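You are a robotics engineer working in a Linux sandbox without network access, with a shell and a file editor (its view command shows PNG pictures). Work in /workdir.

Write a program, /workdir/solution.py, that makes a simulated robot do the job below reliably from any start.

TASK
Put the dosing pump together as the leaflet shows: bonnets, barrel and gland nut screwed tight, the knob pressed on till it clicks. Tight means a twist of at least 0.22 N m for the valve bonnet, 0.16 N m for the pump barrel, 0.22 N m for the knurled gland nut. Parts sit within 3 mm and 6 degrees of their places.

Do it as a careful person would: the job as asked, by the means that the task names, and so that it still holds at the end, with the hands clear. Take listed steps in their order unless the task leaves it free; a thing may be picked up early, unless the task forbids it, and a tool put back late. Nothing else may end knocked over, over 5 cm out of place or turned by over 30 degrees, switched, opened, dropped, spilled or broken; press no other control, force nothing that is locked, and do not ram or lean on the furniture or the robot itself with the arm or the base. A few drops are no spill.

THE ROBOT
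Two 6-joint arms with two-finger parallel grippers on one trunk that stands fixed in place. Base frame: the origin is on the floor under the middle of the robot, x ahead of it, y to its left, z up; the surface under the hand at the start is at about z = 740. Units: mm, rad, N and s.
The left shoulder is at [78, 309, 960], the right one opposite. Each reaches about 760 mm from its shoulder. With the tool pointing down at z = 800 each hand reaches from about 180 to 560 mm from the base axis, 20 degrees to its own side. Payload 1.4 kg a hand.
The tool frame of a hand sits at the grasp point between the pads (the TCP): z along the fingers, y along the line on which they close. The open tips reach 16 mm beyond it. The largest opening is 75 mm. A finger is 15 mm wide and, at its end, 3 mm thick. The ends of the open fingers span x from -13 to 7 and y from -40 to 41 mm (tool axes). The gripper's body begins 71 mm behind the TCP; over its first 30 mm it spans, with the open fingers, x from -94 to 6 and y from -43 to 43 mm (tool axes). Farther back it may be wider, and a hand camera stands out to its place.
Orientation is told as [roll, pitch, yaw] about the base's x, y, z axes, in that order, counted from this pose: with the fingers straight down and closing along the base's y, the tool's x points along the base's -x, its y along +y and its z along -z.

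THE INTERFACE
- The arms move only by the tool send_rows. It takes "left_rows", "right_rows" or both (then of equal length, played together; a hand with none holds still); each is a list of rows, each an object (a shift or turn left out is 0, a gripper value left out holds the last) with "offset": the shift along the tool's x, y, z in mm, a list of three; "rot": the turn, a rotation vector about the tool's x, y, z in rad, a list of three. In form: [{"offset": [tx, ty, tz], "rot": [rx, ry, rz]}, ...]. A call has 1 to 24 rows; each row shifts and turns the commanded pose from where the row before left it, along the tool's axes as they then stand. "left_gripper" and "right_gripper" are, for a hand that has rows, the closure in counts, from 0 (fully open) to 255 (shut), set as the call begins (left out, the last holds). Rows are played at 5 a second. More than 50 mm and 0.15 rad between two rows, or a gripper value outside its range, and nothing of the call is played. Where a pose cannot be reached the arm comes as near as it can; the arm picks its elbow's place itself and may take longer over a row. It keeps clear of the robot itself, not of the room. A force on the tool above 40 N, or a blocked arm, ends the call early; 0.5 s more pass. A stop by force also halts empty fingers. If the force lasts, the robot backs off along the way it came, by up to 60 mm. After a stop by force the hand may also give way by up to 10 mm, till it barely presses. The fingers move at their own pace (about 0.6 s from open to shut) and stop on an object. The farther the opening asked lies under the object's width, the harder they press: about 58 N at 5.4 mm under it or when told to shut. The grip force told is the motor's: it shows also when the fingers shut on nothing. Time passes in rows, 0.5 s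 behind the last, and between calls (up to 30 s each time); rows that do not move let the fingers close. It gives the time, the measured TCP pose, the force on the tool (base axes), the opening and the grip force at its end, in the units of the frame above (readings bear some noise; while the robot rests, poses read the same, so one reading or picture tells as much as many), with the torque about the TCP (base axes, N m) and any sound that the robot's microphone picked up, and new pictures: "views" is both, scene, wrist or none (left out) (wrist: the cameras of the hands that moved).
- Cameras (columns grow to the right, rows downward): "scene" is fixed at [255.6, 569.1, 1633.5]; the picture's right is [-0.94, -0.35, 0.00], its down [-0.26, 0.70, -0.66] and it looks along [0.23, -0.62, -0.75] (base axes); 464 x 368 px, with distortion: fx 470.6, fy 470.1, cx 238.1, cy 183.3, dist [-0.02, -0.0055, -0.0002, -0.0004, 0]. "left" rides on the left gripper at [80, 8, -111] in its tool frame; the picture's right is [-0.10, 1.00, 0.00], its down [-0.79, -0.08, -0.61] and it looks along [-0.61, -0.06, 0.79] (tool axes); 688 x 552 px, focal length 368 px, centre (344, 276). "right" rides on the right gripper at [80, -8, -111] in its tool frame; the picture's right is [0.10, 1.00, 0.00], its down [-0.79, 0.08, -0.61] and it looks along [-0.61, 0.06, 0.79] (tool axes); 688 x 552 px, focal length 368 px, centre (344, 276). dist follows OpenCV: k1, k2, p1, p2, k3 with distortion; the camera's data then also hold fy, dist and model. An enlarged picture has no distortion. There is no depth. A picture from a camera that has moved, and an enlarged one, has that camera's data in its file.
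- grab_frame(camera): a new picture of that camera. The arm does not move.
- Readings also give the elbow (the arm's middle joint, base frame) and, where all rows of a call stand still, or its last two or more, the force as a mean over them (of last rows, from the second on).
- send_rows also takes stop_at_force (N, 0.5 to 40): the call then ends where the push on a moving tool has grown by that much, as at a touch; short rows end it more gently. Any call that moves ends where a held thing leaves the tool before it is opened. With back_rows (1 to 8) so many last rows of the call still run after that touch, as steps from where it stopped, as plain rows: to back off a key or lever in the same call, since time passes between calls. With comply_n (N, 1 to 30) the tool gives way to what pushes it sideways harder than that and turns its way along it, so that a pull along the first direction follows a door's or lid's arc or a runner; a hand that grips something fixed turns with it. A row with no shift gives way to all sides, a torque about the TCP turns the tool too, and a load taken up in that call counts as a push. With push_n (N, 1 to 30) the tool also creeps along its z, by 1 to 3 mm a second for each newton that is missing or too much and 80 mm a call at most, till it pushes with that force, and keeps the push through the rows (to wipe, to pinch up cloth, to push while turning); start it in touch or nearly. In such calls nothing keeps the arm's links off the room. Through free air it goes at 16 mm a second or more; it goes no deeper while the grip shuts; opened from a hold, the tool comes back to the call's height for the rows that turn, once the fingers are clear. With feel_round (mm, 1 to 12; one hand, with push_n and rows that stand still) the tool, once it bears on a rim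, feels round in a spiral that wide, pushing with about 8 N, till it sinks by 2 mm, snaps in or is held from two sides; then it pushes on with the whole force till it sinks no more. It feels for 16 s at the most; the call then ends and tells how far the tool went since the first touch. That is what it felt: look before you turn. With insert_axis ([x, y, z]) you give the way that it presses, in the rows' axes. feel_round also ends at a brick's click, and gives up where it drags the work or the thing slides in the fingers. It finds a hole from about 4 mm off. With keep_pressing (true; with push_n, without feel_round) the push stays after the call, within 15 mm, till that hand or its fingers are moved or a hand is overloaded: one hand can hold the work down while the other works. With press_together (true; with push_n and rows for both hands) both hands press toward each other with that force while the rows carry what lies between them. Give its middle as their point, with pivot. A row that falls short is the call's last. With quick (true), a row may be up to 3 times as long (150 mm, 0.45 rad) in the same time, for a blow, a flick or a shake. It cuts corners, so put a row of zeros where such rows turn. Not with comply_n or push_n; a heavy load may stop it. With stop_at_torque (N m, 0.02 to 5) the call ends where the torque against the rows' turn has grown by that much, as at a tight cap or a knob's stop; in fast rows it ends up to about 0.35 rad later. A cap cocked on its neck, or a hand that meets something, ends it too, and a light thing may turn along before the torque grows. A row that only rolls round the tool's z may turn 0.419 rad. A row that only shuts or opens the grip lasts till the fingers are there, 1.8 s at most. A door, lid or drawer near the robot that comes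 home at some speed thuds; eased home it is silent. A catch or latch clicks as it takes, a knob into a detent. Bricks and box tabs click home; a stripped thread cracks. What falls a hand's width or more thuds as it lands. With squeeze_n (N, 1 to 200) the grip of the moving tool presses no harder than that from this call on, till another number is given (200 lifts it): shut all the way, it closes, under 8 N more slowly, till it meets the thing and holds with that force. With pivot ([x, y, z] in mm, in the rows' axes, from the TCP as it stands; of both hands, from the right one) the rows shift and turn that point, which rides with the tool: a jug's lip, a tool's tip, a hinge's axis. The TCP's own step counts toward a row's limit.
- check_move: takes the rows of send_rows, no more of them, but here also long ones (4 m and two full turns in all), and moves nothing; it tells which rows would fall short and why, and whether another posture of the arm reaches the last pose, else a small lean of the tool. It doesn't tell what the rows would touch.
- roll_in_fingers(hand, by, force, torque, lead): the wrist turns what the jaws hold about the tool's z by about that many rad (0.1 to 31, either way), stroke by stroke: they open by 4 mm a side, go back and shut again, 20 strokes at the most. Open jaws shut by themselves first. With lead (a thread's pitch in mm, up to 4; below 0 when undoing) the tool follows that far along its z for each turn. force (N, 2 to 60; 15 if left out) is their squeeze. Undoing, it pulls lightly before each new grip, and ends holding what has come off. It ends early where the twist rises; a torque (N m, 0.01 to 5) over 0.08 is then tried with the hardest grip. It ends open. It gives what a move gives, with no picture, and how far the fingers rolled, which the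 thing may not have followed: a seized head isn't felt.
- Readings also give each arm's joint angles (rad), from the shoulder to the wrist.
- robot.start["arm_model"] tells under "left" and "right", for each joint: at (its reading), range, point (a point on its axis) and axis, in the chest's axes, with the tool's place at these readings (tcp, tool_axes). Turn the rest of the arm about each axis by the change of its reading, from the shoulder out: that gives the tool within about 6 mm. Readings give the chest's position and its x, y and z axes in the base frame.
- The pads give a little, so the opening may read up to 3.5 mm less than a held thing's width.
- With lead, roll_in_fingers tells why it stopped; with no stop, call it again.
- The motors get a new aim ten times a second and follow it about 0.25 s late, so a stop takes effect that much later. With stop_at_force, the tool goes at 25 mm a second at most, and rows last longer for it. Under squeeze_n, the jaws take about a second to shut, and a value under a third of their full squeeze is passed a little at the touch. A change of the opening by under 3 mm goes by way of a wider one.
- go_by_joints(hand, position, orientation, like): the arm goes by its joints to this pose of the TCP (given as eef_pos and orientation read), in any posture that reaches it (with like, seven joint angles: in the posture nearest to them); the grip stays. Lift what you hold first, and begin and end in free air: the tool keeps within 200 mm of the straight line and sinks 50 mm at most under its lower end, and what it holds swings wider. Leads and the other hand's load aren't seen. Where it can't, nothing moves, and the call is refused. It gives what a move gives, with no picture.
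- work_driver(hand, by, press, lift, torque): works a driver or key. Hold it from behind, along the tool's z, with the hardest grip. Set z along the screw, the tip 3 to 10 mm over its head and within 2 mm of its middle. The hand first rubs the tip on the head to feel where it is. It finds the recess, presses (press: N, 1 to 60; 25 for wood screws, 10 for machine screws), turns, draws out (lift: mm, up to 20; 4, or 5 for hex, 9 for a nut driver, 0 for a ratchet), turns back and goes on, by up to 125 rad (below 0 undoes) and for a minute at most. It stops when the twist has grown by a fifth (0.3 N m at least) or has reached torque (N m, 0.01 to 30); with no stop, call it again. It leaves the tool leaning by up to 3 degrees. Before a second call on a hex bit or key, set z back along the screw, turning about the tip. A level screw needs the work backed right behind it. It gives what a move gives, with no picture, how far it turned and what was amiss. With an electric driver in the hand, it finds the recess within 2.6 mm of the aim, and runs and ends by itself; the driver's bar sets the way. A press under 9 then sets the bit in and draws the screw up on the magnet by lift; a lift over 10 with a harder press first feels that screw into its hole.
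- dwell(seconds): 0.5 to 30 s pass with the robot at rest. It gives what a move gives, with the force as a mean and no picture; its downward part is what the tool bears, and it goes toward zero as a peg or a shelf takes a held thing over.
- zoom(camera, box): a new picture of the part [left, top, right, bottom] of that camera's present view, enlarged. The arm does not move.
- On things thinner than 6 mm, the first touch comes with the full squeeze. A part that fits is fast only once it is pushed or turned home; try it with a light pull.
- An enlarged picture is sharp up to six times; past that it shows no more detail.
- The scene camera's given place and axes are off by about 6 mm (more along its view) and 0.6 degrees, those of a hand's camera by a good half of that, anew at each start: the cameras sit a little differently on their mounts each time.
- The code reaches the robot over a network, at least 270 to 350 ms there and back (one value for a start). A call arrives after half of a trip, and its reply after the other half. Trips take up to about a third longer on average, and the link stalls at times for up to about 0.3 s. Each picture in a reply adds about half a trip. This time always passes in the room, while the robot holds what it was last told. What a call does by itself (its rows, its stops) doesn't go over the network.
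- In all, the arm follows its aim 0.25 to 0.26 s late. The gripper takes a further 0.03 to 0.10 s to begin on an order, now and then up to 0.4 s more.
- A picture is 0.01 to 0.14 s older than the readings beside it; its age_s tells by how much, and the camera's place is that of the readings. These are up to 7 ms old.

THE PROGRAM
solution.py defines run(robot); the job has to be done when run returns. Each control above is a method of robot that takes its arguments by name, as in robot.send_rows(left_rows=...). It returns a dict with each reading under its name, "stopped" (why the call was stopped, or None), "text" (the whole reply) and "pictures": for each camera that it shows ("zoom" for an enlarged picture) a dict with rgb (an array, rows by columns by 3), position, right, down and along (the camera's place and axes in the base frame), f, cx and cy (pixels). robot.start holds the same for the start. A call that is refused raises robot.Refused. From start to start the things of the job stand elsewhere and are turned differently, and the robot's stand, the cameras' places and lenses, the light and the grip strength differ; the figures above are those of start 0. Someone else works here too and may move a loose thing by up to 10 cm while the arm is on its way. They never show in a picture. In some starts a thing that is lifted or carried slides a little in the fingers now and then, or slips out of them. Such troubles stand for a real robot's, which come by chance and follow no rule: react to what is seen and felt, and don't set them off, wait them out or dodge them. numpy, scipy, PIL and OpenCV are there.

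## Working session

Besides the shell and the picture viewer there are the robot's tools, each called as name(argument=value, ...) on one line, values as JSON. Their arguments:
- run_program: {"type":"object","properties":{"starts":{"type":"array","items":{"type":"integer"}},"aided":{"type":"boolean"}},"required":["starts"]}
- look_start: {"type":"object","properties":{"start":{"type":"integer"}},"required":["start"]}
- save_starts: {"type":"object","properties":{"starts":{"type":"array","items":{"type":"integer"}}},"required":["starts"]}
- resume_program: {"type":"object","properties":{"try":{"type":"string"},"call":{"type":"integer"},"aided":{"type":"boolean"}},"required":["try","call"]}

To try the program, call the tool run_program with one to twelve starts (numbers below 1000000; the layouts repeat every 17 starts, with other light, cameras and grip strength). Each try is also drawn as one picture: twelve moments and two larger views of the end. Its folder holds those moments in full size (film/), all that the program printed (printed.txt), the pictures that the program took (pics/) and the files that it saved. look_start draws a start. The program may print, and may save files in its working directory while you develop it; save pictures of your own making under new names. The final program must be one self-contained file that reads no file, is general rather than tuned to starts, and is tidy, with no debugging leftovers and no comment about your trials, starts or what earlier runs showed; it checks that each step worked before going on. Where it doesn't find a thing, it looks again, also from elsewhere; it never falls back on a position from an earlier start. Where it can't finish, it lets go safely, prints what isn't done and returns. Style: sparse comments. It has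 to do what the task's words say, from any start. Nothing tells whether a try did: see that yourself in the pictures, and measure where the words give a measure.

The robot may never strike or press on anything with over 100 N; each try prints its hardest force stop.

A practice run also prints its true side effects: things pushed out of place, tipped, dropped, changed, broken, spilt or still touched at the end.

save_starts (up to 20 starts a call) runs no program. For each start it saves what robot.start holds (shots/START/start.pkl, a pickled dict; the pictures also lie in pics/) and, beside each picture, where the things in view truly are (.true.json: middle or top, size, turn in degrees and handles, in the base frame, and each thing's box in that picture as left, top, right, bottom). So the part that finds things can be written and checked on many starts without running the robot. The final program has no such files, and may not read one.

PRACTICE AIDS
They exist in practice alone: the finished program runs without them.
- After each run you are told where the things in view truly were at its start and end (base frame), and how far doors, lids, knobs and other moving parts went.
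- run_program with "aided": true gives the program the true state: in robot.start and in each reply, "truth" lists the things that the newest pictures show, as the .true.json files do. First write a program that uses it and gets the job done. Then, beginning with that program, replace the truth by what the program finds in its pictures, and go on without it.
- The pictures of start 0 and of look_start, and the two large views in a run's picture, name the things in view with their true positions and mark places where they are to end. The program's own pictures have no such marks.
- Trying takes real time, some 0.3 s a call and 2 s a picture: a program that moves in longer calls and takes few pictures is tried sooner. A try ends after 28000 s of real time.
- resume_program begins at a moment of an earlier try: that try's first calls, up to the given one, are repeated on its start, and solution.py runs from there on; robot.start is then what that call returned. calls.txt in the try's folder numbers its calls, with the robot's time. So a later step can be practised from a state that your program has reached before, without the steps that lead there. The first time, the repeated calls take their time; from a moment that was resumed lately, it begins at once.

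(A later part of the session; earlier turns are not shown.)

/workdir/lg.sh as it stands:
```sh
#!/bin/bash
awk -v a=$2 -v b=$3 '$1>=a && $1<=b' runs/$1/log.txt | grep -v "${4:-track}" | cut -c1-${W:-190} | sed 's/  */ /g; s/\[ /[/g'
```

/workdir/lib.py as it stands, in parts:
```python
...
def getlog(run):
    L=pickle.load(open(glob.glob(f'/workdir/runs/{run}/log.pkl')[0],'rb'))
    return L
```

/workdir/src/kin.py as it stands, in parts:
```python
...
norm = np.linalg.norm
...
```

run_program(starts=[0,2,4,7,11,12], aided=true)

```text
start 0: the program ran to its end; ended at 714 s after 182 calls; force stops 0; side effects: pump bonnet1 is still touched; picture: runs/019_start0/film.png
truly, at the start (base frame, mm): valve seat middle [382.0, 29.0, 748.0], turned -52.0 degrees; valve spring middle [321.0, 52.0, 748.0], turned 102.0 degrees; valve seat middle [611.0, -128.0, 748.0], turned 37.0 degrees; poppet middle [384.0, 81.0, 755.0], turned 91.0 degrees; valve spring middle [585.0, 90.0, 748.0], turned 163.0 degrees; seal ring middle [583.0, -260.0, 744.0], turned -148.0 degrees; piston middle [366.0, -261.0, 792.0], turned 98.0 degrees; guide bush middle [573.0, -7.0, 748.0], turned 117.0 degrees; valve bonnet middle [342.0, 158.0, 775.0], turned 86.0 degrees; valve bonnet middle [658.0, 173.0, 775.0], turned 162.0 degrees; pump barrel middle [537.0, -167.0, 780.0], turned -19.0 degrees; knurled gland nut middle [416.0, -181.0, 752.0], turned -114.0 degrees; rod knob middle [389.0, -57.0, 751.0], turned 104.0 degrees
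truly, at the end (base frame, mm): valve seat middle [485.0, 78.0, 796.0], turned -41.0 degrees; poppet middle [486.0, 79.0, 806.0], turned -135.0 degrees; valve spring middle [485.0, -78.0, 822.0], turned 96.0 degrees; valve seat middle [484.0, -78.0, 796.0], turned 61.0 degrees; poppet middle [484.0, -78.0, 806.0], turned 72.0 degrees; valve spring middle [486.0, 79.0, 822.0], turned 156.0 degrees; seal ring middle [583.0, -260.0, 744.0], turned -148.0 degrees; piston middle [366.0, -261.0, 792.0], turned 98.0 degrees; guide bush middle [573.0, -7.0, 748.0], turned 117.0 degrees; valve bonnet middle [342.0, 158.0, 775.0], turned 86.0 degrees; valve bonnet middle [470.0, -69.0, 872.0], turned 146.0 degrees; pump barrel middle [537.0, -167.0, 780.0], turned -19.0 degrees; knurled gland nut middle [416.0, -181.0, 752.0], turned -114.0 degrees; rod knob middle [389.0, -57.0, 751.0], turned 104.0 degrees; leaflet middle [829.0, 77.0, 873.0], turned -89.0 degrees
 insert
    raise Trouble(f"the {kind} doesn't go in")
<run_path>.Trouble: the bonnet doesn't go in

start 2: the program ran to its end; ended at 804 s after 210 calls; force stops 0; side effects: pump bonnet0 is still touched; picture: runs/019_start2/film.png
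truly, at the start (base frame, mm): valve seat middle [455.0, 15.0, 748.0], turned -21.0 degrees; poppet middle [454.0, 313.0, 755.0], turned -67.0 degrees; valve spring middle [443.0, 357.0, 748.0], turned 119.0 degrees; valve seat middle [384.0, 88.0, 748.0], turned 180.0 degrees; poppet middle [623.0, 455.0, 755.0], turned -175.0 degrees; valve spring middle [411.0, 162.0, 748.0], turned -177.0 degrees; seal ring middle [418.0, -133.0, 744.0], turned 26.0 degrees; piston middle [664.0, -152.0, 792.0], turned 156.0 degrees; guide bush middle [372.0, -7.0, 748.0], turned 168.0 degrees; valve bonnet middle [444.0, 217.0, 775.0], turned 164.0 degrees; valve bonnet middle [680.0, 16.0, 775.0], turned -88.0 degrees; pump barrel middle [601.0, -273.0, 780.0], turned 118.0 degrees; knurled gland nut middle [593.0, -157.0, 752.0], turned 26.0 degrees; rod knob middle [439.0, -61.0, 751.0], turned 4.0 degrees
truly, at the end (base frame, mm): valve seat middle [536.0, -28.0, 796.0], turned -30.0 degrees; poppet middle [536.0, -27.0, 806.0], turned -101.0 degrees; valve spring middle [534.0, 128.0, 822.0], turned 88.0 degrees; valve seat middle [534.0, 128.0, 796.0], turned -151.0 degrees; poppet middle [534.0, 128.0, 806.0], turned 151.0 degrees; valve spring middle [537.0, -26.0, 822.0], turned 170.0 degrees; piston middle [664.0, -152.0, 792.0], turned 156.0 degrees; guide bush middle [372.0, -7.0, 748.0], turned 168.0 degrees; valve bonnet middle [523.0, 137.0, 899.0], turned 148.0 degrees; valve bonnet middle [680.0, 16.0, 775.0], turned -88.0 degrees; pump barrel middle [601.0, -273.0, 780.0], turned 118.0 degrees; knurled gland nut middle [593.0, -157.0, 752.0], turned 26.0 degrees; rod knob middle [439.0, -61.0, 751.0], turned 4.0 degrees; leaflet middle [879.0, 41.0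, 873.0], turned -85.0 degrees
 insert
    raise Trouble(f"the {kind} doesn't go in")
<run_path>.Trouble: the bonnet doesn't go in

start 4: the program ran to its end; ended at 584 s after 140 calls; force stops 0; side effects: none; picture: runs/019_start4/film.png
truly, at the start (base frame, mm): valve seat middle [587.0, 241.0, 748.0], turned -125.0 degrees; poppet middle [399.0, 437.0, 755.0], turned -154.0 degrees; valve spring middle [424.0, 592.0, 748.0], turned 82.0 degrees; valve seat middle [358.0, 181.0, 748.0], turned 55.0 degrees; poppet middle [620.0, 576.0, 755.0], turned -49.0 degrees; valve spring middle [398.0, 553.0, 748.0], turned 41.0 degrees; seal ring middle [603.0, 48.0, 744.0], turned -168.0 degrees; piston middle [679.0, -21.0, 792.0], turned -167.0 degrees; guide bush middle [438.0, -55.0, 748.0], turned 163.0 degrees; valve bonnet middle [616.0, 367.0, 775.0], turned 90.0 degrees; valve bonnet middle [306.0, 114.0, 775.0], turned 171.0 degrees; pump barrel middle [516.0, 57.0, 780.0], turned 56.0 degrees; knurled gland nut middle [623.0, -118.0, 752.0], turned 122.0 degrees; rod knob middle [324.0, 347.0, 751.0], turned -46.0 degrees
truly, at the end (base frame, mm): valve seat middle [486.0, 328.0, 796.0], turned -115.0 degrees; valve spring middle [485.0, 327.0, 822.0], turned 86.0 degrees; poppet middle [485.0, 327.0, 806.0], turned -71.0 degrees; valve spring middle [398.0, 553.0, 748.0], turned 41.0 degrees; seal ring middle [603.0, 48.0, 744.0], turned -168.0 degrees; piston middle [679.0, -21.0, 792.0], turned -167.0 degrees; guide bush middle [438.0, -55.0, 748.0], turned 163.0 degrees; valve bonnet middle [616.0, 367.0, 775.0], turned 90.0 degrees; valve bonnet middle [306.0, 114.0, 775.0], turned 171.0 degrees; pump barrel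 middle [516.0, 57.0, 780.0], turned 56.0 degrees; knurled gland nut middle [623.0, -118.0, 752.0], turned 122.0 degrees; rod knob middle [324.0, 347.0, 751.0], turned -46.0 degrees; leaflet middle [781.0, 348.0, 873.0], turned -89.0 degrees
Lost(thing.kind, thing.middle, "isn't where it was")
<run_path>.Lost: the spring isn't where it was

start 7: the program did not end by itself; ended at 130 s after 27 calls; force stops 0; side effects: none; picture: runs/019_start7/film.png
truly, at the start (base frame, mm): valve seat middle [673.0, 303.0, 748.0], turned -1.0 degrees; poppet middle [369.0, 159.0, 755.0], turned 132.0 degrees; valve spring middle [311.0, 177.0, 748.0], turned -74.0 degrees; valve seat middle [360.0, 390.0, 748.0], turned -100.0 degrees; poppet middle [336.0, 234.0, 755.0], turned 41.0 degrees; valve spring middle [442.0, 101.0, 756.0], turned 104.0 degrees; seal ring middle [424.0, -260.0, 744.0], turned -2.0 degrees; piston middle [576.0, -212.0, 792.0], turned -90.0 degrees; guide bush middle [549.0, -281.0, 748.0], turned 60.0 degrees; valve bonnet middle [348.0, 458.0, 775.0], turned -20.0 degrees; valve bonnet middle [614.0, 214.0, 775.0], turned -177.0 degrees; pump barrel middle [569.0, -106.0, 780.0], turned 108.0 degrees; knurled gland nut middle [352.0, -67.0, 752.0], turned 132.0 degrees; rod knob middle [614.0, -14.0, 751.0], turned -144.0 degrees
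truly, at the end (base frame, mm): valve seat middle [673.0, 303.0, 748.0], turned -1.0 degrees; poppet middle [369.0, 159.0, 755.0], turned 132.0 degrees; valve spring middle [311.0, 177.0, 748.0], turned -74.0 degrees; valve seat middle [360.0, 390.0, 748.0], turned -100.0 degrees; poppet middle [336.0, 234.0, 755.0], turned 41.0 degrees; valve spring middle [442.0, 101.0, 756.0], turned 104.0 degrees; seal ring middle [424.0, -260.0, 744.0], turned -2.0 degrees; piston middle [576.0, -212.0, 792.0], turned -90.0 degrees; guide bush middle [549.0, -281.0, 748.0], turned 60.0 degrees; valve bonnet middle [348.0, 458.0, 775.0], turned -20.0 degrees; pump barrel middle [569.0, -106.0, 780.0], turned 108.0 degrees; knurled gland nut middle [352.0, -67.0, 752.0], turned 132.0 degrees; rod knob middle [614.0, -14.0, 751.0], turned -144.0 degrees; leaflet middle [803.0, 33.0, 873.0], turned -93.0 degrees

start 11: the program ran to its end; ended at 993 s after 255 calls; force stops 0; side effects: pump bonnet1 is still touched; picture: runs/019_start11/film.png
truly, at the start (base frame, mm): valve seat middle [376.0, 535.0, 748.0], turned 172.0 degrees; poppet middle [258.0, 100.0, 755.0], turned -163.0 degrees; valve spring middle [342.0, 308.0, 748.0], turned 12.0 degrees; valve seat middle [526.0, 261.0, 748.0], turned -59.0 degrees; poppet middle [247.0, 215.0, 755.0], turned -125.0 degrees; valve spring middle [560.0, 467.0, 748.0], turned -163.0 degrees; seal ring middle [496.0, -217.0, 744.0], turned 3.0 degrees; piston middle [537.0, 41.0, 792.0], turned 22.0 degrees; guide bush middle [593.0, 219.0, 748.0], turned -9.0 degrees; valve bonnet middle [612.0, 513.0, 775.0], turned -171.0 degrees; valve bonnet middle [578.0, 366.0, 775.0], turned -49.0 degrees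; pump barrel middle [317.0, 119.0, 780.0], turned 78.0 degrees; knurled gland nut middle [475.0, -78.0, 752.0], turned 140.0 degrees; rod knob middle [522.0, 150.0, 751.0], turned -149.0 degrees
truly, at the end (base frame, mm): valve seat middle [435.0, 278.0, 796.0], turned 165.0 degrees; poppet middle [435.0, 122.0, 806.0], turned -48.0 degrees; valve spring middle [434.0, 122.0, 822.0], turned 91.0 degrees; valve seat middle [435.0, 122.0, 796.0], turned -81.0 degrees; poppet middle [436.0, 279.0, 806.0], turned -99.0 degrees; valve spring middle [437.0, 279.0, 822.0], turned 176.0 degrees; seal ring middle [496.0, -217.0, 744.0], turned 3.0 degrees; piston middle [537.0, 41.0, 792.0], turned 22.0 degrees; guide bush middle [593.0, 219.0, 748.0], turned -9.0 degrees; valve bonnet middle [427.0, 121.0, 898.0], turned -80.0 degrees; pump barrel middle [317.0, 119.0, 780.0], turned 78.0 degrees; knurled gland nut middle [475.0, -78.0, 752.0], turned 140.0 degrees; rod knob middle [522.0, 150.0, 751.0], turned -149.0 degrees; leaflet middle [783.0, 253.0, 873.0], turned -91.0 degrees
 insert
    raise Trouble(f"the {kind} doesn't go in")
<run_path>.Trouble: the bonnet doesn't go in

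start 12: the program did not end by itself; ended at 384 s after 91 calls; force stops 0; side effects: pump spring1 is still touched; picture: runs/019_start12/film.png
truly, at the start (base frame, mm): valve seat middle [308.0, 111.0, 748.0], turned 119.0 degrees; poppet middle [407.0, 145.0, 755.0], turned -107.0 degrees; valve spring middle [423.0, 108.0, 748.0], turned 152.0 degrees; valve seat middle [571.0, -88.0, 748.0], turned -20.0 degrees; poppet middle [544.0, 65.0, 755.0], turned 120.0 degrees; valve spring middle [360.0, 137.0, 748.0], turned 53.0 degrees; seal ring middle [293.0, -154.0, 744.0], turned 105.0 degrees; piston middle [607.0, -152.0, 792.0], turned 168.0 degrees; guide bush middle [632.0, -15.0, 748.0], turned -2.0 degrees; valve bonnet middle [335.0, 331.0, 775.0], turned 136.0 degrees; valve bonnet middle [743.0, 151.0, 775.0], turned -138.0 degrees; pump barrel middle [561.0, -241.0, 780.0], turned 115.0 degrees; knurled gland nut middle [454.0, -225.0, 752.0], turned -111.0 degrees; rod knob middle [543.0, -158.0, 751.0], turned 101.0 degrees
truly, at the end (base frame, mm): valve seat middle [485.0, 78.0, 796.0], turned 172.0 degrees; poppet middle [484.0, 79.0, 806.0], turned -110.0 degrees; valve spring middle [423.0, 108.0, 748.0], turned 152.0 degrees; valve seat middle [485.0, -79.0, 796.0], turned -16.0 degrees; poppet middle [485.0, -79.0, 806.0], turned 69.0 degrees; valve spring middle [484.0, -80.0, 822.0], turned 26.0 degrees; seal ring middle [293.0, -154.0, 744.0], turned 105.0 degrees; piston middle [607.0, -152.0, 792.0], turned 168.0 degrees; guide bush middle [632.0, -15.0, 748.0], turned -2.0 degrees; valve bonnet middle [335.0, 331.0, 775.0], turned 136.0 degrees; valve bonnet middle [743.0, 151.0, 775.0], turned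 -138.0 degrees; pump barrel middle [561.0, -241.0, 780.0], turned 115.0 degrees; knurled gland nut middle [454.0, -225.0, 752.0], turned -111.0 degrees; rod knob middle [543.0, -158.0, 751.0], turned 101.0 degrees; leaflet middle [808.0, -119.0, 873.0], turned -80.0 degrees
```

```bash
cd /workdir; for s in 7 12; do echo == $s; tail -3 runs/019_start$s/printed.txt | cut -c1-300; grep -v track runs/019_start$s/log.txt | tail -8 | cut -c1-200; done; echo; ./lg.sh 019_start0 22 112 'track\|load\|CHECK\|down\|shut\|fetch\|seen' | head -70
```

```text
== 7
20 spring? [305.45 169.96 752.  ] 0.71 [307.02 170.08 741.86] [0.03 0.01 1.  ]
22 spring? [546.78 471.38 752.  ] 0.13 [556.   466.38 744.63] [ 0.18  0.98 -0.1 ]
25 spring? [ 647.76 -364.02  752.  ] 0.00 [ 655.73 -369.69  753.04] [-0.24  0.97  0.03]
== 12
80 CHECKPOINT
80 fetch spring 1.01 inf 25
80 take spring [352.37 136.72 748.  ] 1.01 right [25.   56.22  0.  ]
85   down [-1.83 -1.38 -1.39]
86   shut 12.10 49.80
89    load spring 0.30 [-6.12 -0.1   5.18] [-1.27  0.01  0.61]
89   hover [ 1.19 -1.17 -0.23] [27.95 24.9 ]
90   gate [-0.56  0.67  0.33] [-0.14  0.04  0.01 -0.09 -0.16 -0.25]

22 spring? [577.65 91.9 752. ] 0.62 [583.41 96.06 746.35] [0.04 -0.01 1. ]
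22 [('boss', [483.0, 6.0, 789.0]), ('port', [483.0, -72.0, 788.0]), ('port', [483.0, 84.0, 788.0]), ('bonnet', [655.0, 180.0, 774.0]), ('seat', [379.0, 35.0, 748.0]), ('seat', [609.0, -122.0
22 take seat [609.36 -121.79 748.22] 0.98 right [30. 8.01 0. ]
30 hover [-0.04 -3.49 0.22] [28.32 29.79]
32 gate [-0.15 1.96 -0.95] [-0.24 -0.15 -0.08 0.4 -0.11 -0.16]
34 gate [0.04 -1.48 1.44] [0.13 0.21 0.07 -0.39 -0.07 0.01]
35 reading [-2.09 1.49 -0.67]
37 left seat True [0.44 -0.23 -0.24] [483.77 -72.36 787.26] [([485.0, -79.0, 796.0], 57.0, 0)]
37 take seat [379.2 35.24 748.56] 0.42 left [15. -39.66 0. ]
45 hover [-2.5 4.04 0.33] [-27.01 19.22]
47 gate [-0.28 -0.52 0.52] [-0.05 0.13 -0.11 0.09 -0.05 -0.23]
48 reading [-1.19 -1.49 0.67]
50 left seat True [0.16 -0.1 -0.35] [482.81 84.43 787.15] [([485.0, 78.0, 796.0], -41.0, 0)]
50 take poppet [381.29 87.45 754.95] 0.35 right [20. 50.37 0. ]
59 hover [0.62 -1.67 1.22] [28.27 21.63]
60 gate [0.26 -0.17 3.27] [0.05 -0.13 1.1 -1.36 0.09 0.21]
61 reading [-1.1 0.29 0.02]
63 left poppet True [-0.23 0.16 -0.56] [483. -72.73 790.44] [([484.0, -79.0, 806.0], 68.0, 0)]
63 take poppet [439.26 285.1 756.58] 0.84 left [15. -2.21 0. ]
71 hover [-2.11 -0.98 0.44] [-27.01 15.31]
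72 gate [-1.48 0.14 0.13] [-0.02 0.26 -0.41 0.1 0.09 0.05]
74 gate [1.23 -1.56 0.54] [-0.17 -0.17 0.41 -0.03 -0.26 -0.28]
76 gate [-1.16 1.91 -1.95] [0.14 -0.04 -0.35 0.08 -0.07 -0.05]
78 gate [0.24 0.02 1.02] [0.1 -0.02 0.29 -0.29 0.2 0.08]
79 reading [-0.51 -1.4 1.01]
81 left poppet True [0.33 -0.13 0. ] [482.93 84.39 791. ] [([485.0, 78.0, 806.0], -134.0, 0)]
81 take spring [318.54 57.18 748.24] 0.87 right [15. 54.15 0. ]
90 hover [-2.42 -1.92 -3.9 ] [28.29 16.84]
92 gate [0.22 0.55 1.05] [-0.13 0.35 -0.4 0.41 -0.34 -0.44]
93 reading [1.29 0.29 4.24]
96 left spring True [-0.09 0.74 0.34] [482.6 -72.18 814.34] [([484.0, -78.0, 822.0], 76.0, 0)]
96 take spring [582.17 97.22 747.98] 1.06 left [30. -21.2 0. ]
104 hover [-3.14 -1.82 1.09] [-26.99 29.87]
106 gate [1.53 1.18 0.25] [0.18 -0.1 0.21 -0.04 -0.05 0.2 ]
108 gate [-0.8 -0.36 -0.95] [-0.07 0.02 -0.28 0.29 -0.05 -0.16]
109 reading [-1.3 0.34 -1.12]
111 left spring True [0.41 1.12 0.07] [483.51 85.38 814.07] [([486.0, 79.0, 822.0], 156.0, 0)]
111 take bonnet [655.13 180.06 773.92] 0.42 left [40. -11.37 0. ]
```

```bash
cd /workdir; ls runs/019_start7 runs/019_start12 | head -40; for s in 7 12; do tail -3 runs/019_start$s/calls.txt | cut -c1-400; cat runs/019_start$s/printed.txt | tail -3; done; ./lg.sh 019_start0 112 135 'track\|CHECK\|fetch' | head -40; ./lg.sh 019_start11 140 225 'track\|CHECK\|fetch\|turn\|shut' | head -30
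```

```text
runs/019_start12:
calls.txt
film
film.png
log.txt
pics
printed.txt
solution.py
state_22.pkl
state_36.pkl
state_50.pkl
state_68.pkl
state_80.pkl

runs/019_start7:
calls.txt
film
film.png
log.txt
pics
printed.txt
solution.py
25 121.3 s zoom
26 128.2 s send_rows
27 129.3 s zoom
89 374.1 s send_rows
90 380.7 s send_rows
91 384.0 s send_rows
115 down [6.02 -0.93 18.54]
116 shut 11.40 58.40
117 TROUBLE the bonnet didn't come between the fingers
119 SEARCH bonnet [655.18 180.13 750. ]
120 take bonnet [653.11 180.4 774.54] 0.37 left [40. -11.38 0. ]
124 down [4.66 0.15 17.66]
125 shut 25.80 57.90
126 STOP t: 521.0 stopped in row 7 (left hand): the held thing left the tool; the commanded pose is now the measured one
126 TROUBLE the bonnet fell from the fingers
128 SEARCH bonnet [655.65 181.74 750. ]
129 take bonnet [654.69 183.15 774.56] 0.40 left [40. -11.09 0. ]
132 down [6.46 -0.37 18.7 ]
133 shut 10.70 57.30
134 TROUBLE the bonnet didn't come between the fingers
141 down [-3.77 -0.09 -1.84]
145 load bonnet 0.57 [-1.15 0.06 1.14] [-0.41 -0.05 0.18]
145 hover [-7.57 -2.53 -5.02] [-24.94 24.19]
147 gate [-1.23 0.6 -1.37] [0.06 0.13 -0.52 0.34 0.13 0.08]
149 gate [0.76 0.81 0.42] [0.12 0. 0.09 -0.04 -0.02 0.15]
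150 reading [4.35 -2. 17.99]
150 seen [4.35 -2. 17.99] [-0.4, 0.2, 0.5] [([438.0, 119.0, 844.0], -82.0, 3)]
153 load bonnet 0.57 [-0.48 -0.03 0.73] [-0.12 0.01 0.05]
153 hover [-6.88 -1.92 -6.47] [-24.94 24.29]
155 gate [-0.79 0.3 -0.09] [0.16 -0.02 0.06 -0.24 0.34 0.08]
156 reading [5.46 -1.66 18.13]
156 seen [5.46 -1.66 18.13] [-0.1, -0.5, -1.6] [([440.0, 121.0, 844.0], -82.0, 3)]
159 load bonnet 0.57 [-0.27 -0.04 0.39] [-0.01 0.06 0.01]
159 hover [-5.89 -1.41 -6.36] [-24.94 24.3 ]
161 gate [-1.03 -0.44 1.19] [-0.13 0.02 0.33 -0.59 -0.1 -0.24]
162 reading [4.16 -2.04 14.94]
162 seen [4.16 -2.04 14.94] [-1.2, -1.1, -0.3] [([438.0, 120.0, 841.0], -82.0, 3)]
163 TROUBLE the bonnet doesn't go in
166 load bonnet 0.57 [-0.2 -0.02 0.24] [0.05 -0.02 -0.02]
166 hover [-6.35 -1.38 -7.05] [-24.94 24.24]
168 gate [-0.29 -0.63 -0.17] [-0.08 -0.21 0.32 -0.33 0.03 -0.01]
169 reading [3.12 -1.42 17.22]
169 seen [3.12 -1.42 17.22] [0.2, -0.7, -1.2] [([437.0, 122.0, 843.0], -81.0, 3)]
172 load bonnet 0.57 [-0.08 -0.01 0.15] [-0.03 0.03 0.01]
172 hover [-6.69 -2.13 -6.4 ] [-24.94 24.26]
174 gate [0.37 0.25 -1.05] [0.11 -0.34 0.3 -0.19 0.2 0.32]
175 reading [4.15 -1.5 17.59]
175 seen [4.15 -1.5 17.59] [-0.2, -0.2, -0.8] [([438.0, 121.0, 844.0], -82.0, 3)]
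178 load bonnet 0.58 [-0.04 -0.01 0.01] [0.12 0.01 -0.05]
178 hover [-6.37 -2.75 -8.58] [-24.94 24.14]
```

```bash
cd /workdir; free -m; dmesg 2>/dev/null | tail -3; cat /sys/fs/cgroup/memory.max /sys/fs/cgroup/memory.peak /sys/fs/cgroup/memory.events 2>/dev/null | tr '\n' ' '; python - <<'E'
from lib import *
L=getlog('019_start11')
for i in (149,150):
    n,kw,e=L[i]; rows=kw.get('left_rows') or kw.get('right_rows'); print(i,len(rows),[round(norm(r.get('offset',[0])),1) for r in rows]); print(e['text'][:600])
E
```

```text
               total        used        free      shared  buff/cache   available
Mem:            3991         343        3468          13         398        3648
Swap:              0           0           0
149 23 [np.float64(11.7), np.float64(0.3), np.float64(0.3), np.float64(0.6), np.float64(0.9), np.float64(0.9), np.float64(0.9), np.float64(0.9), np.float64(0.9), np.float64(0.9), np.float64(0.9), np.float64(0.9), np.float64(0.9), np.float64(0.9), np.float64(0.9), np.float64(0.9), np.float64(1.4), np.float64(1.5), np.float64(1.4), np.float64(0.9), np.float64(0.0), np.float64(0.0), np.float64(0.0)]
t: 594.3
left_eef_pos: [428.2, 126.9, 874.8]
left_orientation: [-0.036, -0.367, -0.367]
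left_ft_force: [1.7, -1.5, -2.3]
left_mean force: [2.13, -1.39, -2.01]
left_wrist_torque: [-0.01, 0.01, 0.04]
left_gripper_width: 27.9
left_finger_force: 58.6
left_joint angles: [0.428, 0.408, 0.0, 1.756, 0.609, 1.557, 0.058]
left_elbow: [172.8, 247.3, 1201.4]
right_eef_pos: [196.9, -566.6, 994.8]
right_orientation: [-0.012, -0.117, -1.101]
right_ft_force: [0.9, -0.1, -0.4]
right_mean force: [0.13, -0.17, 0.1]
right_wrist_torque: [0.0, 0.02, -0.05]
right_gripper_width: 28.4
right_finger_force: 0.0
right_joi
150 24 [np.float64(0.8), np.float64(0.8), np.float64(1.0), np.float64(1.9), np.float64(2.4), np.float64(2.4), np.float64(2.4), np.float64(2.5), np.float64(2.5), np.float64(2.5), np.float64(2.5), np.float64(2.5), np.float64(2.5), np.float64(2.5), np.float64(2.5), np.float64(2.5), np.float64(2.5), np.float64(2.5), np.float64(2.5), np.float64(1.6), np.float64(1.0), np.float64(0.0), np.float64(0.0), np.float64(0.0)]
t: 600.0
left_eef_pos: [430.5, 125.0, 849.6]
left_orientation: [-0.051, -0.438, -0.382]
left_ft_force: [-0.4, 0.2, 0.5]
left_mean force: [0.1, -0.34, -0.54]
left_wrist_torque: [0.06, 0.08, 0.02]
left_gripper_width: 27.9
left_finger_force: 58.9
left_joint angles: [0.424, 0.405, 0.0, 1.89, 0.407, 1.538, 0.037]
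left_elbow: [174.8, 250.9, 1202.6]
right_eef_pos: [196.9, -566.6, 994.9]
right_orientation: [-0.012, -0.117, -1.101]
right_ft_force: [0.5, -0.2, 0.5]
right_mean force: [0.41, -0.12, 0.24]
right_wrist_torque: [-0.02, 0.0, 0.01]
right_gripper_width: 28.4
right_finger_force: 0.0
right_joint a
```

```bash
cd /workdir; ./lg.sh 019_start4 18 140 'CHECK\|fetch\|track [a-r]\|track seat\|0.00 \|gate\|hover\|reading\|shut\|load\|seen\|down\|left ' | tail -32 | cut -c1-130; python - <<'E'
from lib import *
L=getlog('019_start4'); print([i for i in range(85,140) if L[i][2]['pictures']])
E
```

```text
83 SEARCH spring [426.35 588.77 750. ]
86 spring? [426.41 589.12 752. ] 0.65 [429.71 589.78 742.08] [0.07 0.02 1. ]
88 track spring 0.39 33 [-3.71 -2.73 11.48]
88 track spring 0.34 1 [0.23 0.51 -1.91]
88 TROUBLE the spring isn't where it was
90 SEARCH spring [426.2 588.84 750. ]
93 spring? [424.05 587.4 752. ] 0.56 [426.11 588.15 749.31] [0.01 0. 1. ]
95 track spring 0.42 3 [1. -0.39 -0.92]
95 track spring 0.37 3 [0.96 0.36 -2.97]
105 track spring 0.36 1 [-0.28 0.16 -2.88]
107 track spring 0.33 3 [0.73 0.48 -1.93]
107 TROUBLE the spring isn't where it was
109 SEARCH spring [400.37 549.32 750. ]
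112 spring? [398.42 547.92 752. ] 0.60 [403.32 550.41 739.61] [0.06 -0.01 1. ]
114 track spring 0.32 3 [0.47 0.74 -1.88]
114 TROUBLE the spring isn't where it was
116 SEARCH spring [400.09 549.6 750. ]
119 spring? [399.37 548.17 752. ] 0.65 [403.01 550.13 740.95] [0.04 -0.01 1. ]
121 track spring 0.30 2 [0.75 0. -0.01]
121 TROUBLE the spring isn't where it was
123 SEARCH spring [400.29 549.46 750. ]
126 spring? [398.74 548.68 752. ] 0.62 [403.08 550.32 739.35] [0.05 0.01 1. ]
128 track spring 0.33 1 [0.49 0.49 -0.91]
128 TROUBLE the spring isn't where it was
130 SEARCH spring [399.7 549.48 750. ]
133 spring? [398.64 548.08 752. ] 0.59 [402.77 549.89 741.14] [0.06 0.01 1. ]
135 track spring 0.32 2 [0.73 0.75 -1.87]
135 TROUBLE the spring isn't where it was
137 SEARCH spring [400.1 549.22 750. ]
140 spring? [399.05 548.24 752. ] 0.52 [398.99 548.74 751.98] [0.01 0. 1. ]
140 Traceback (most recent call last):
140 CPU 182.95 817.48
[85, 86, 88, 91, 92, 93, 95, 100, 105, 107, 110, 111, 112, 114, 117, 118, 119, 121, 124, 125, 126, 128, 131, 132, 133, 135, 138, 139]
```

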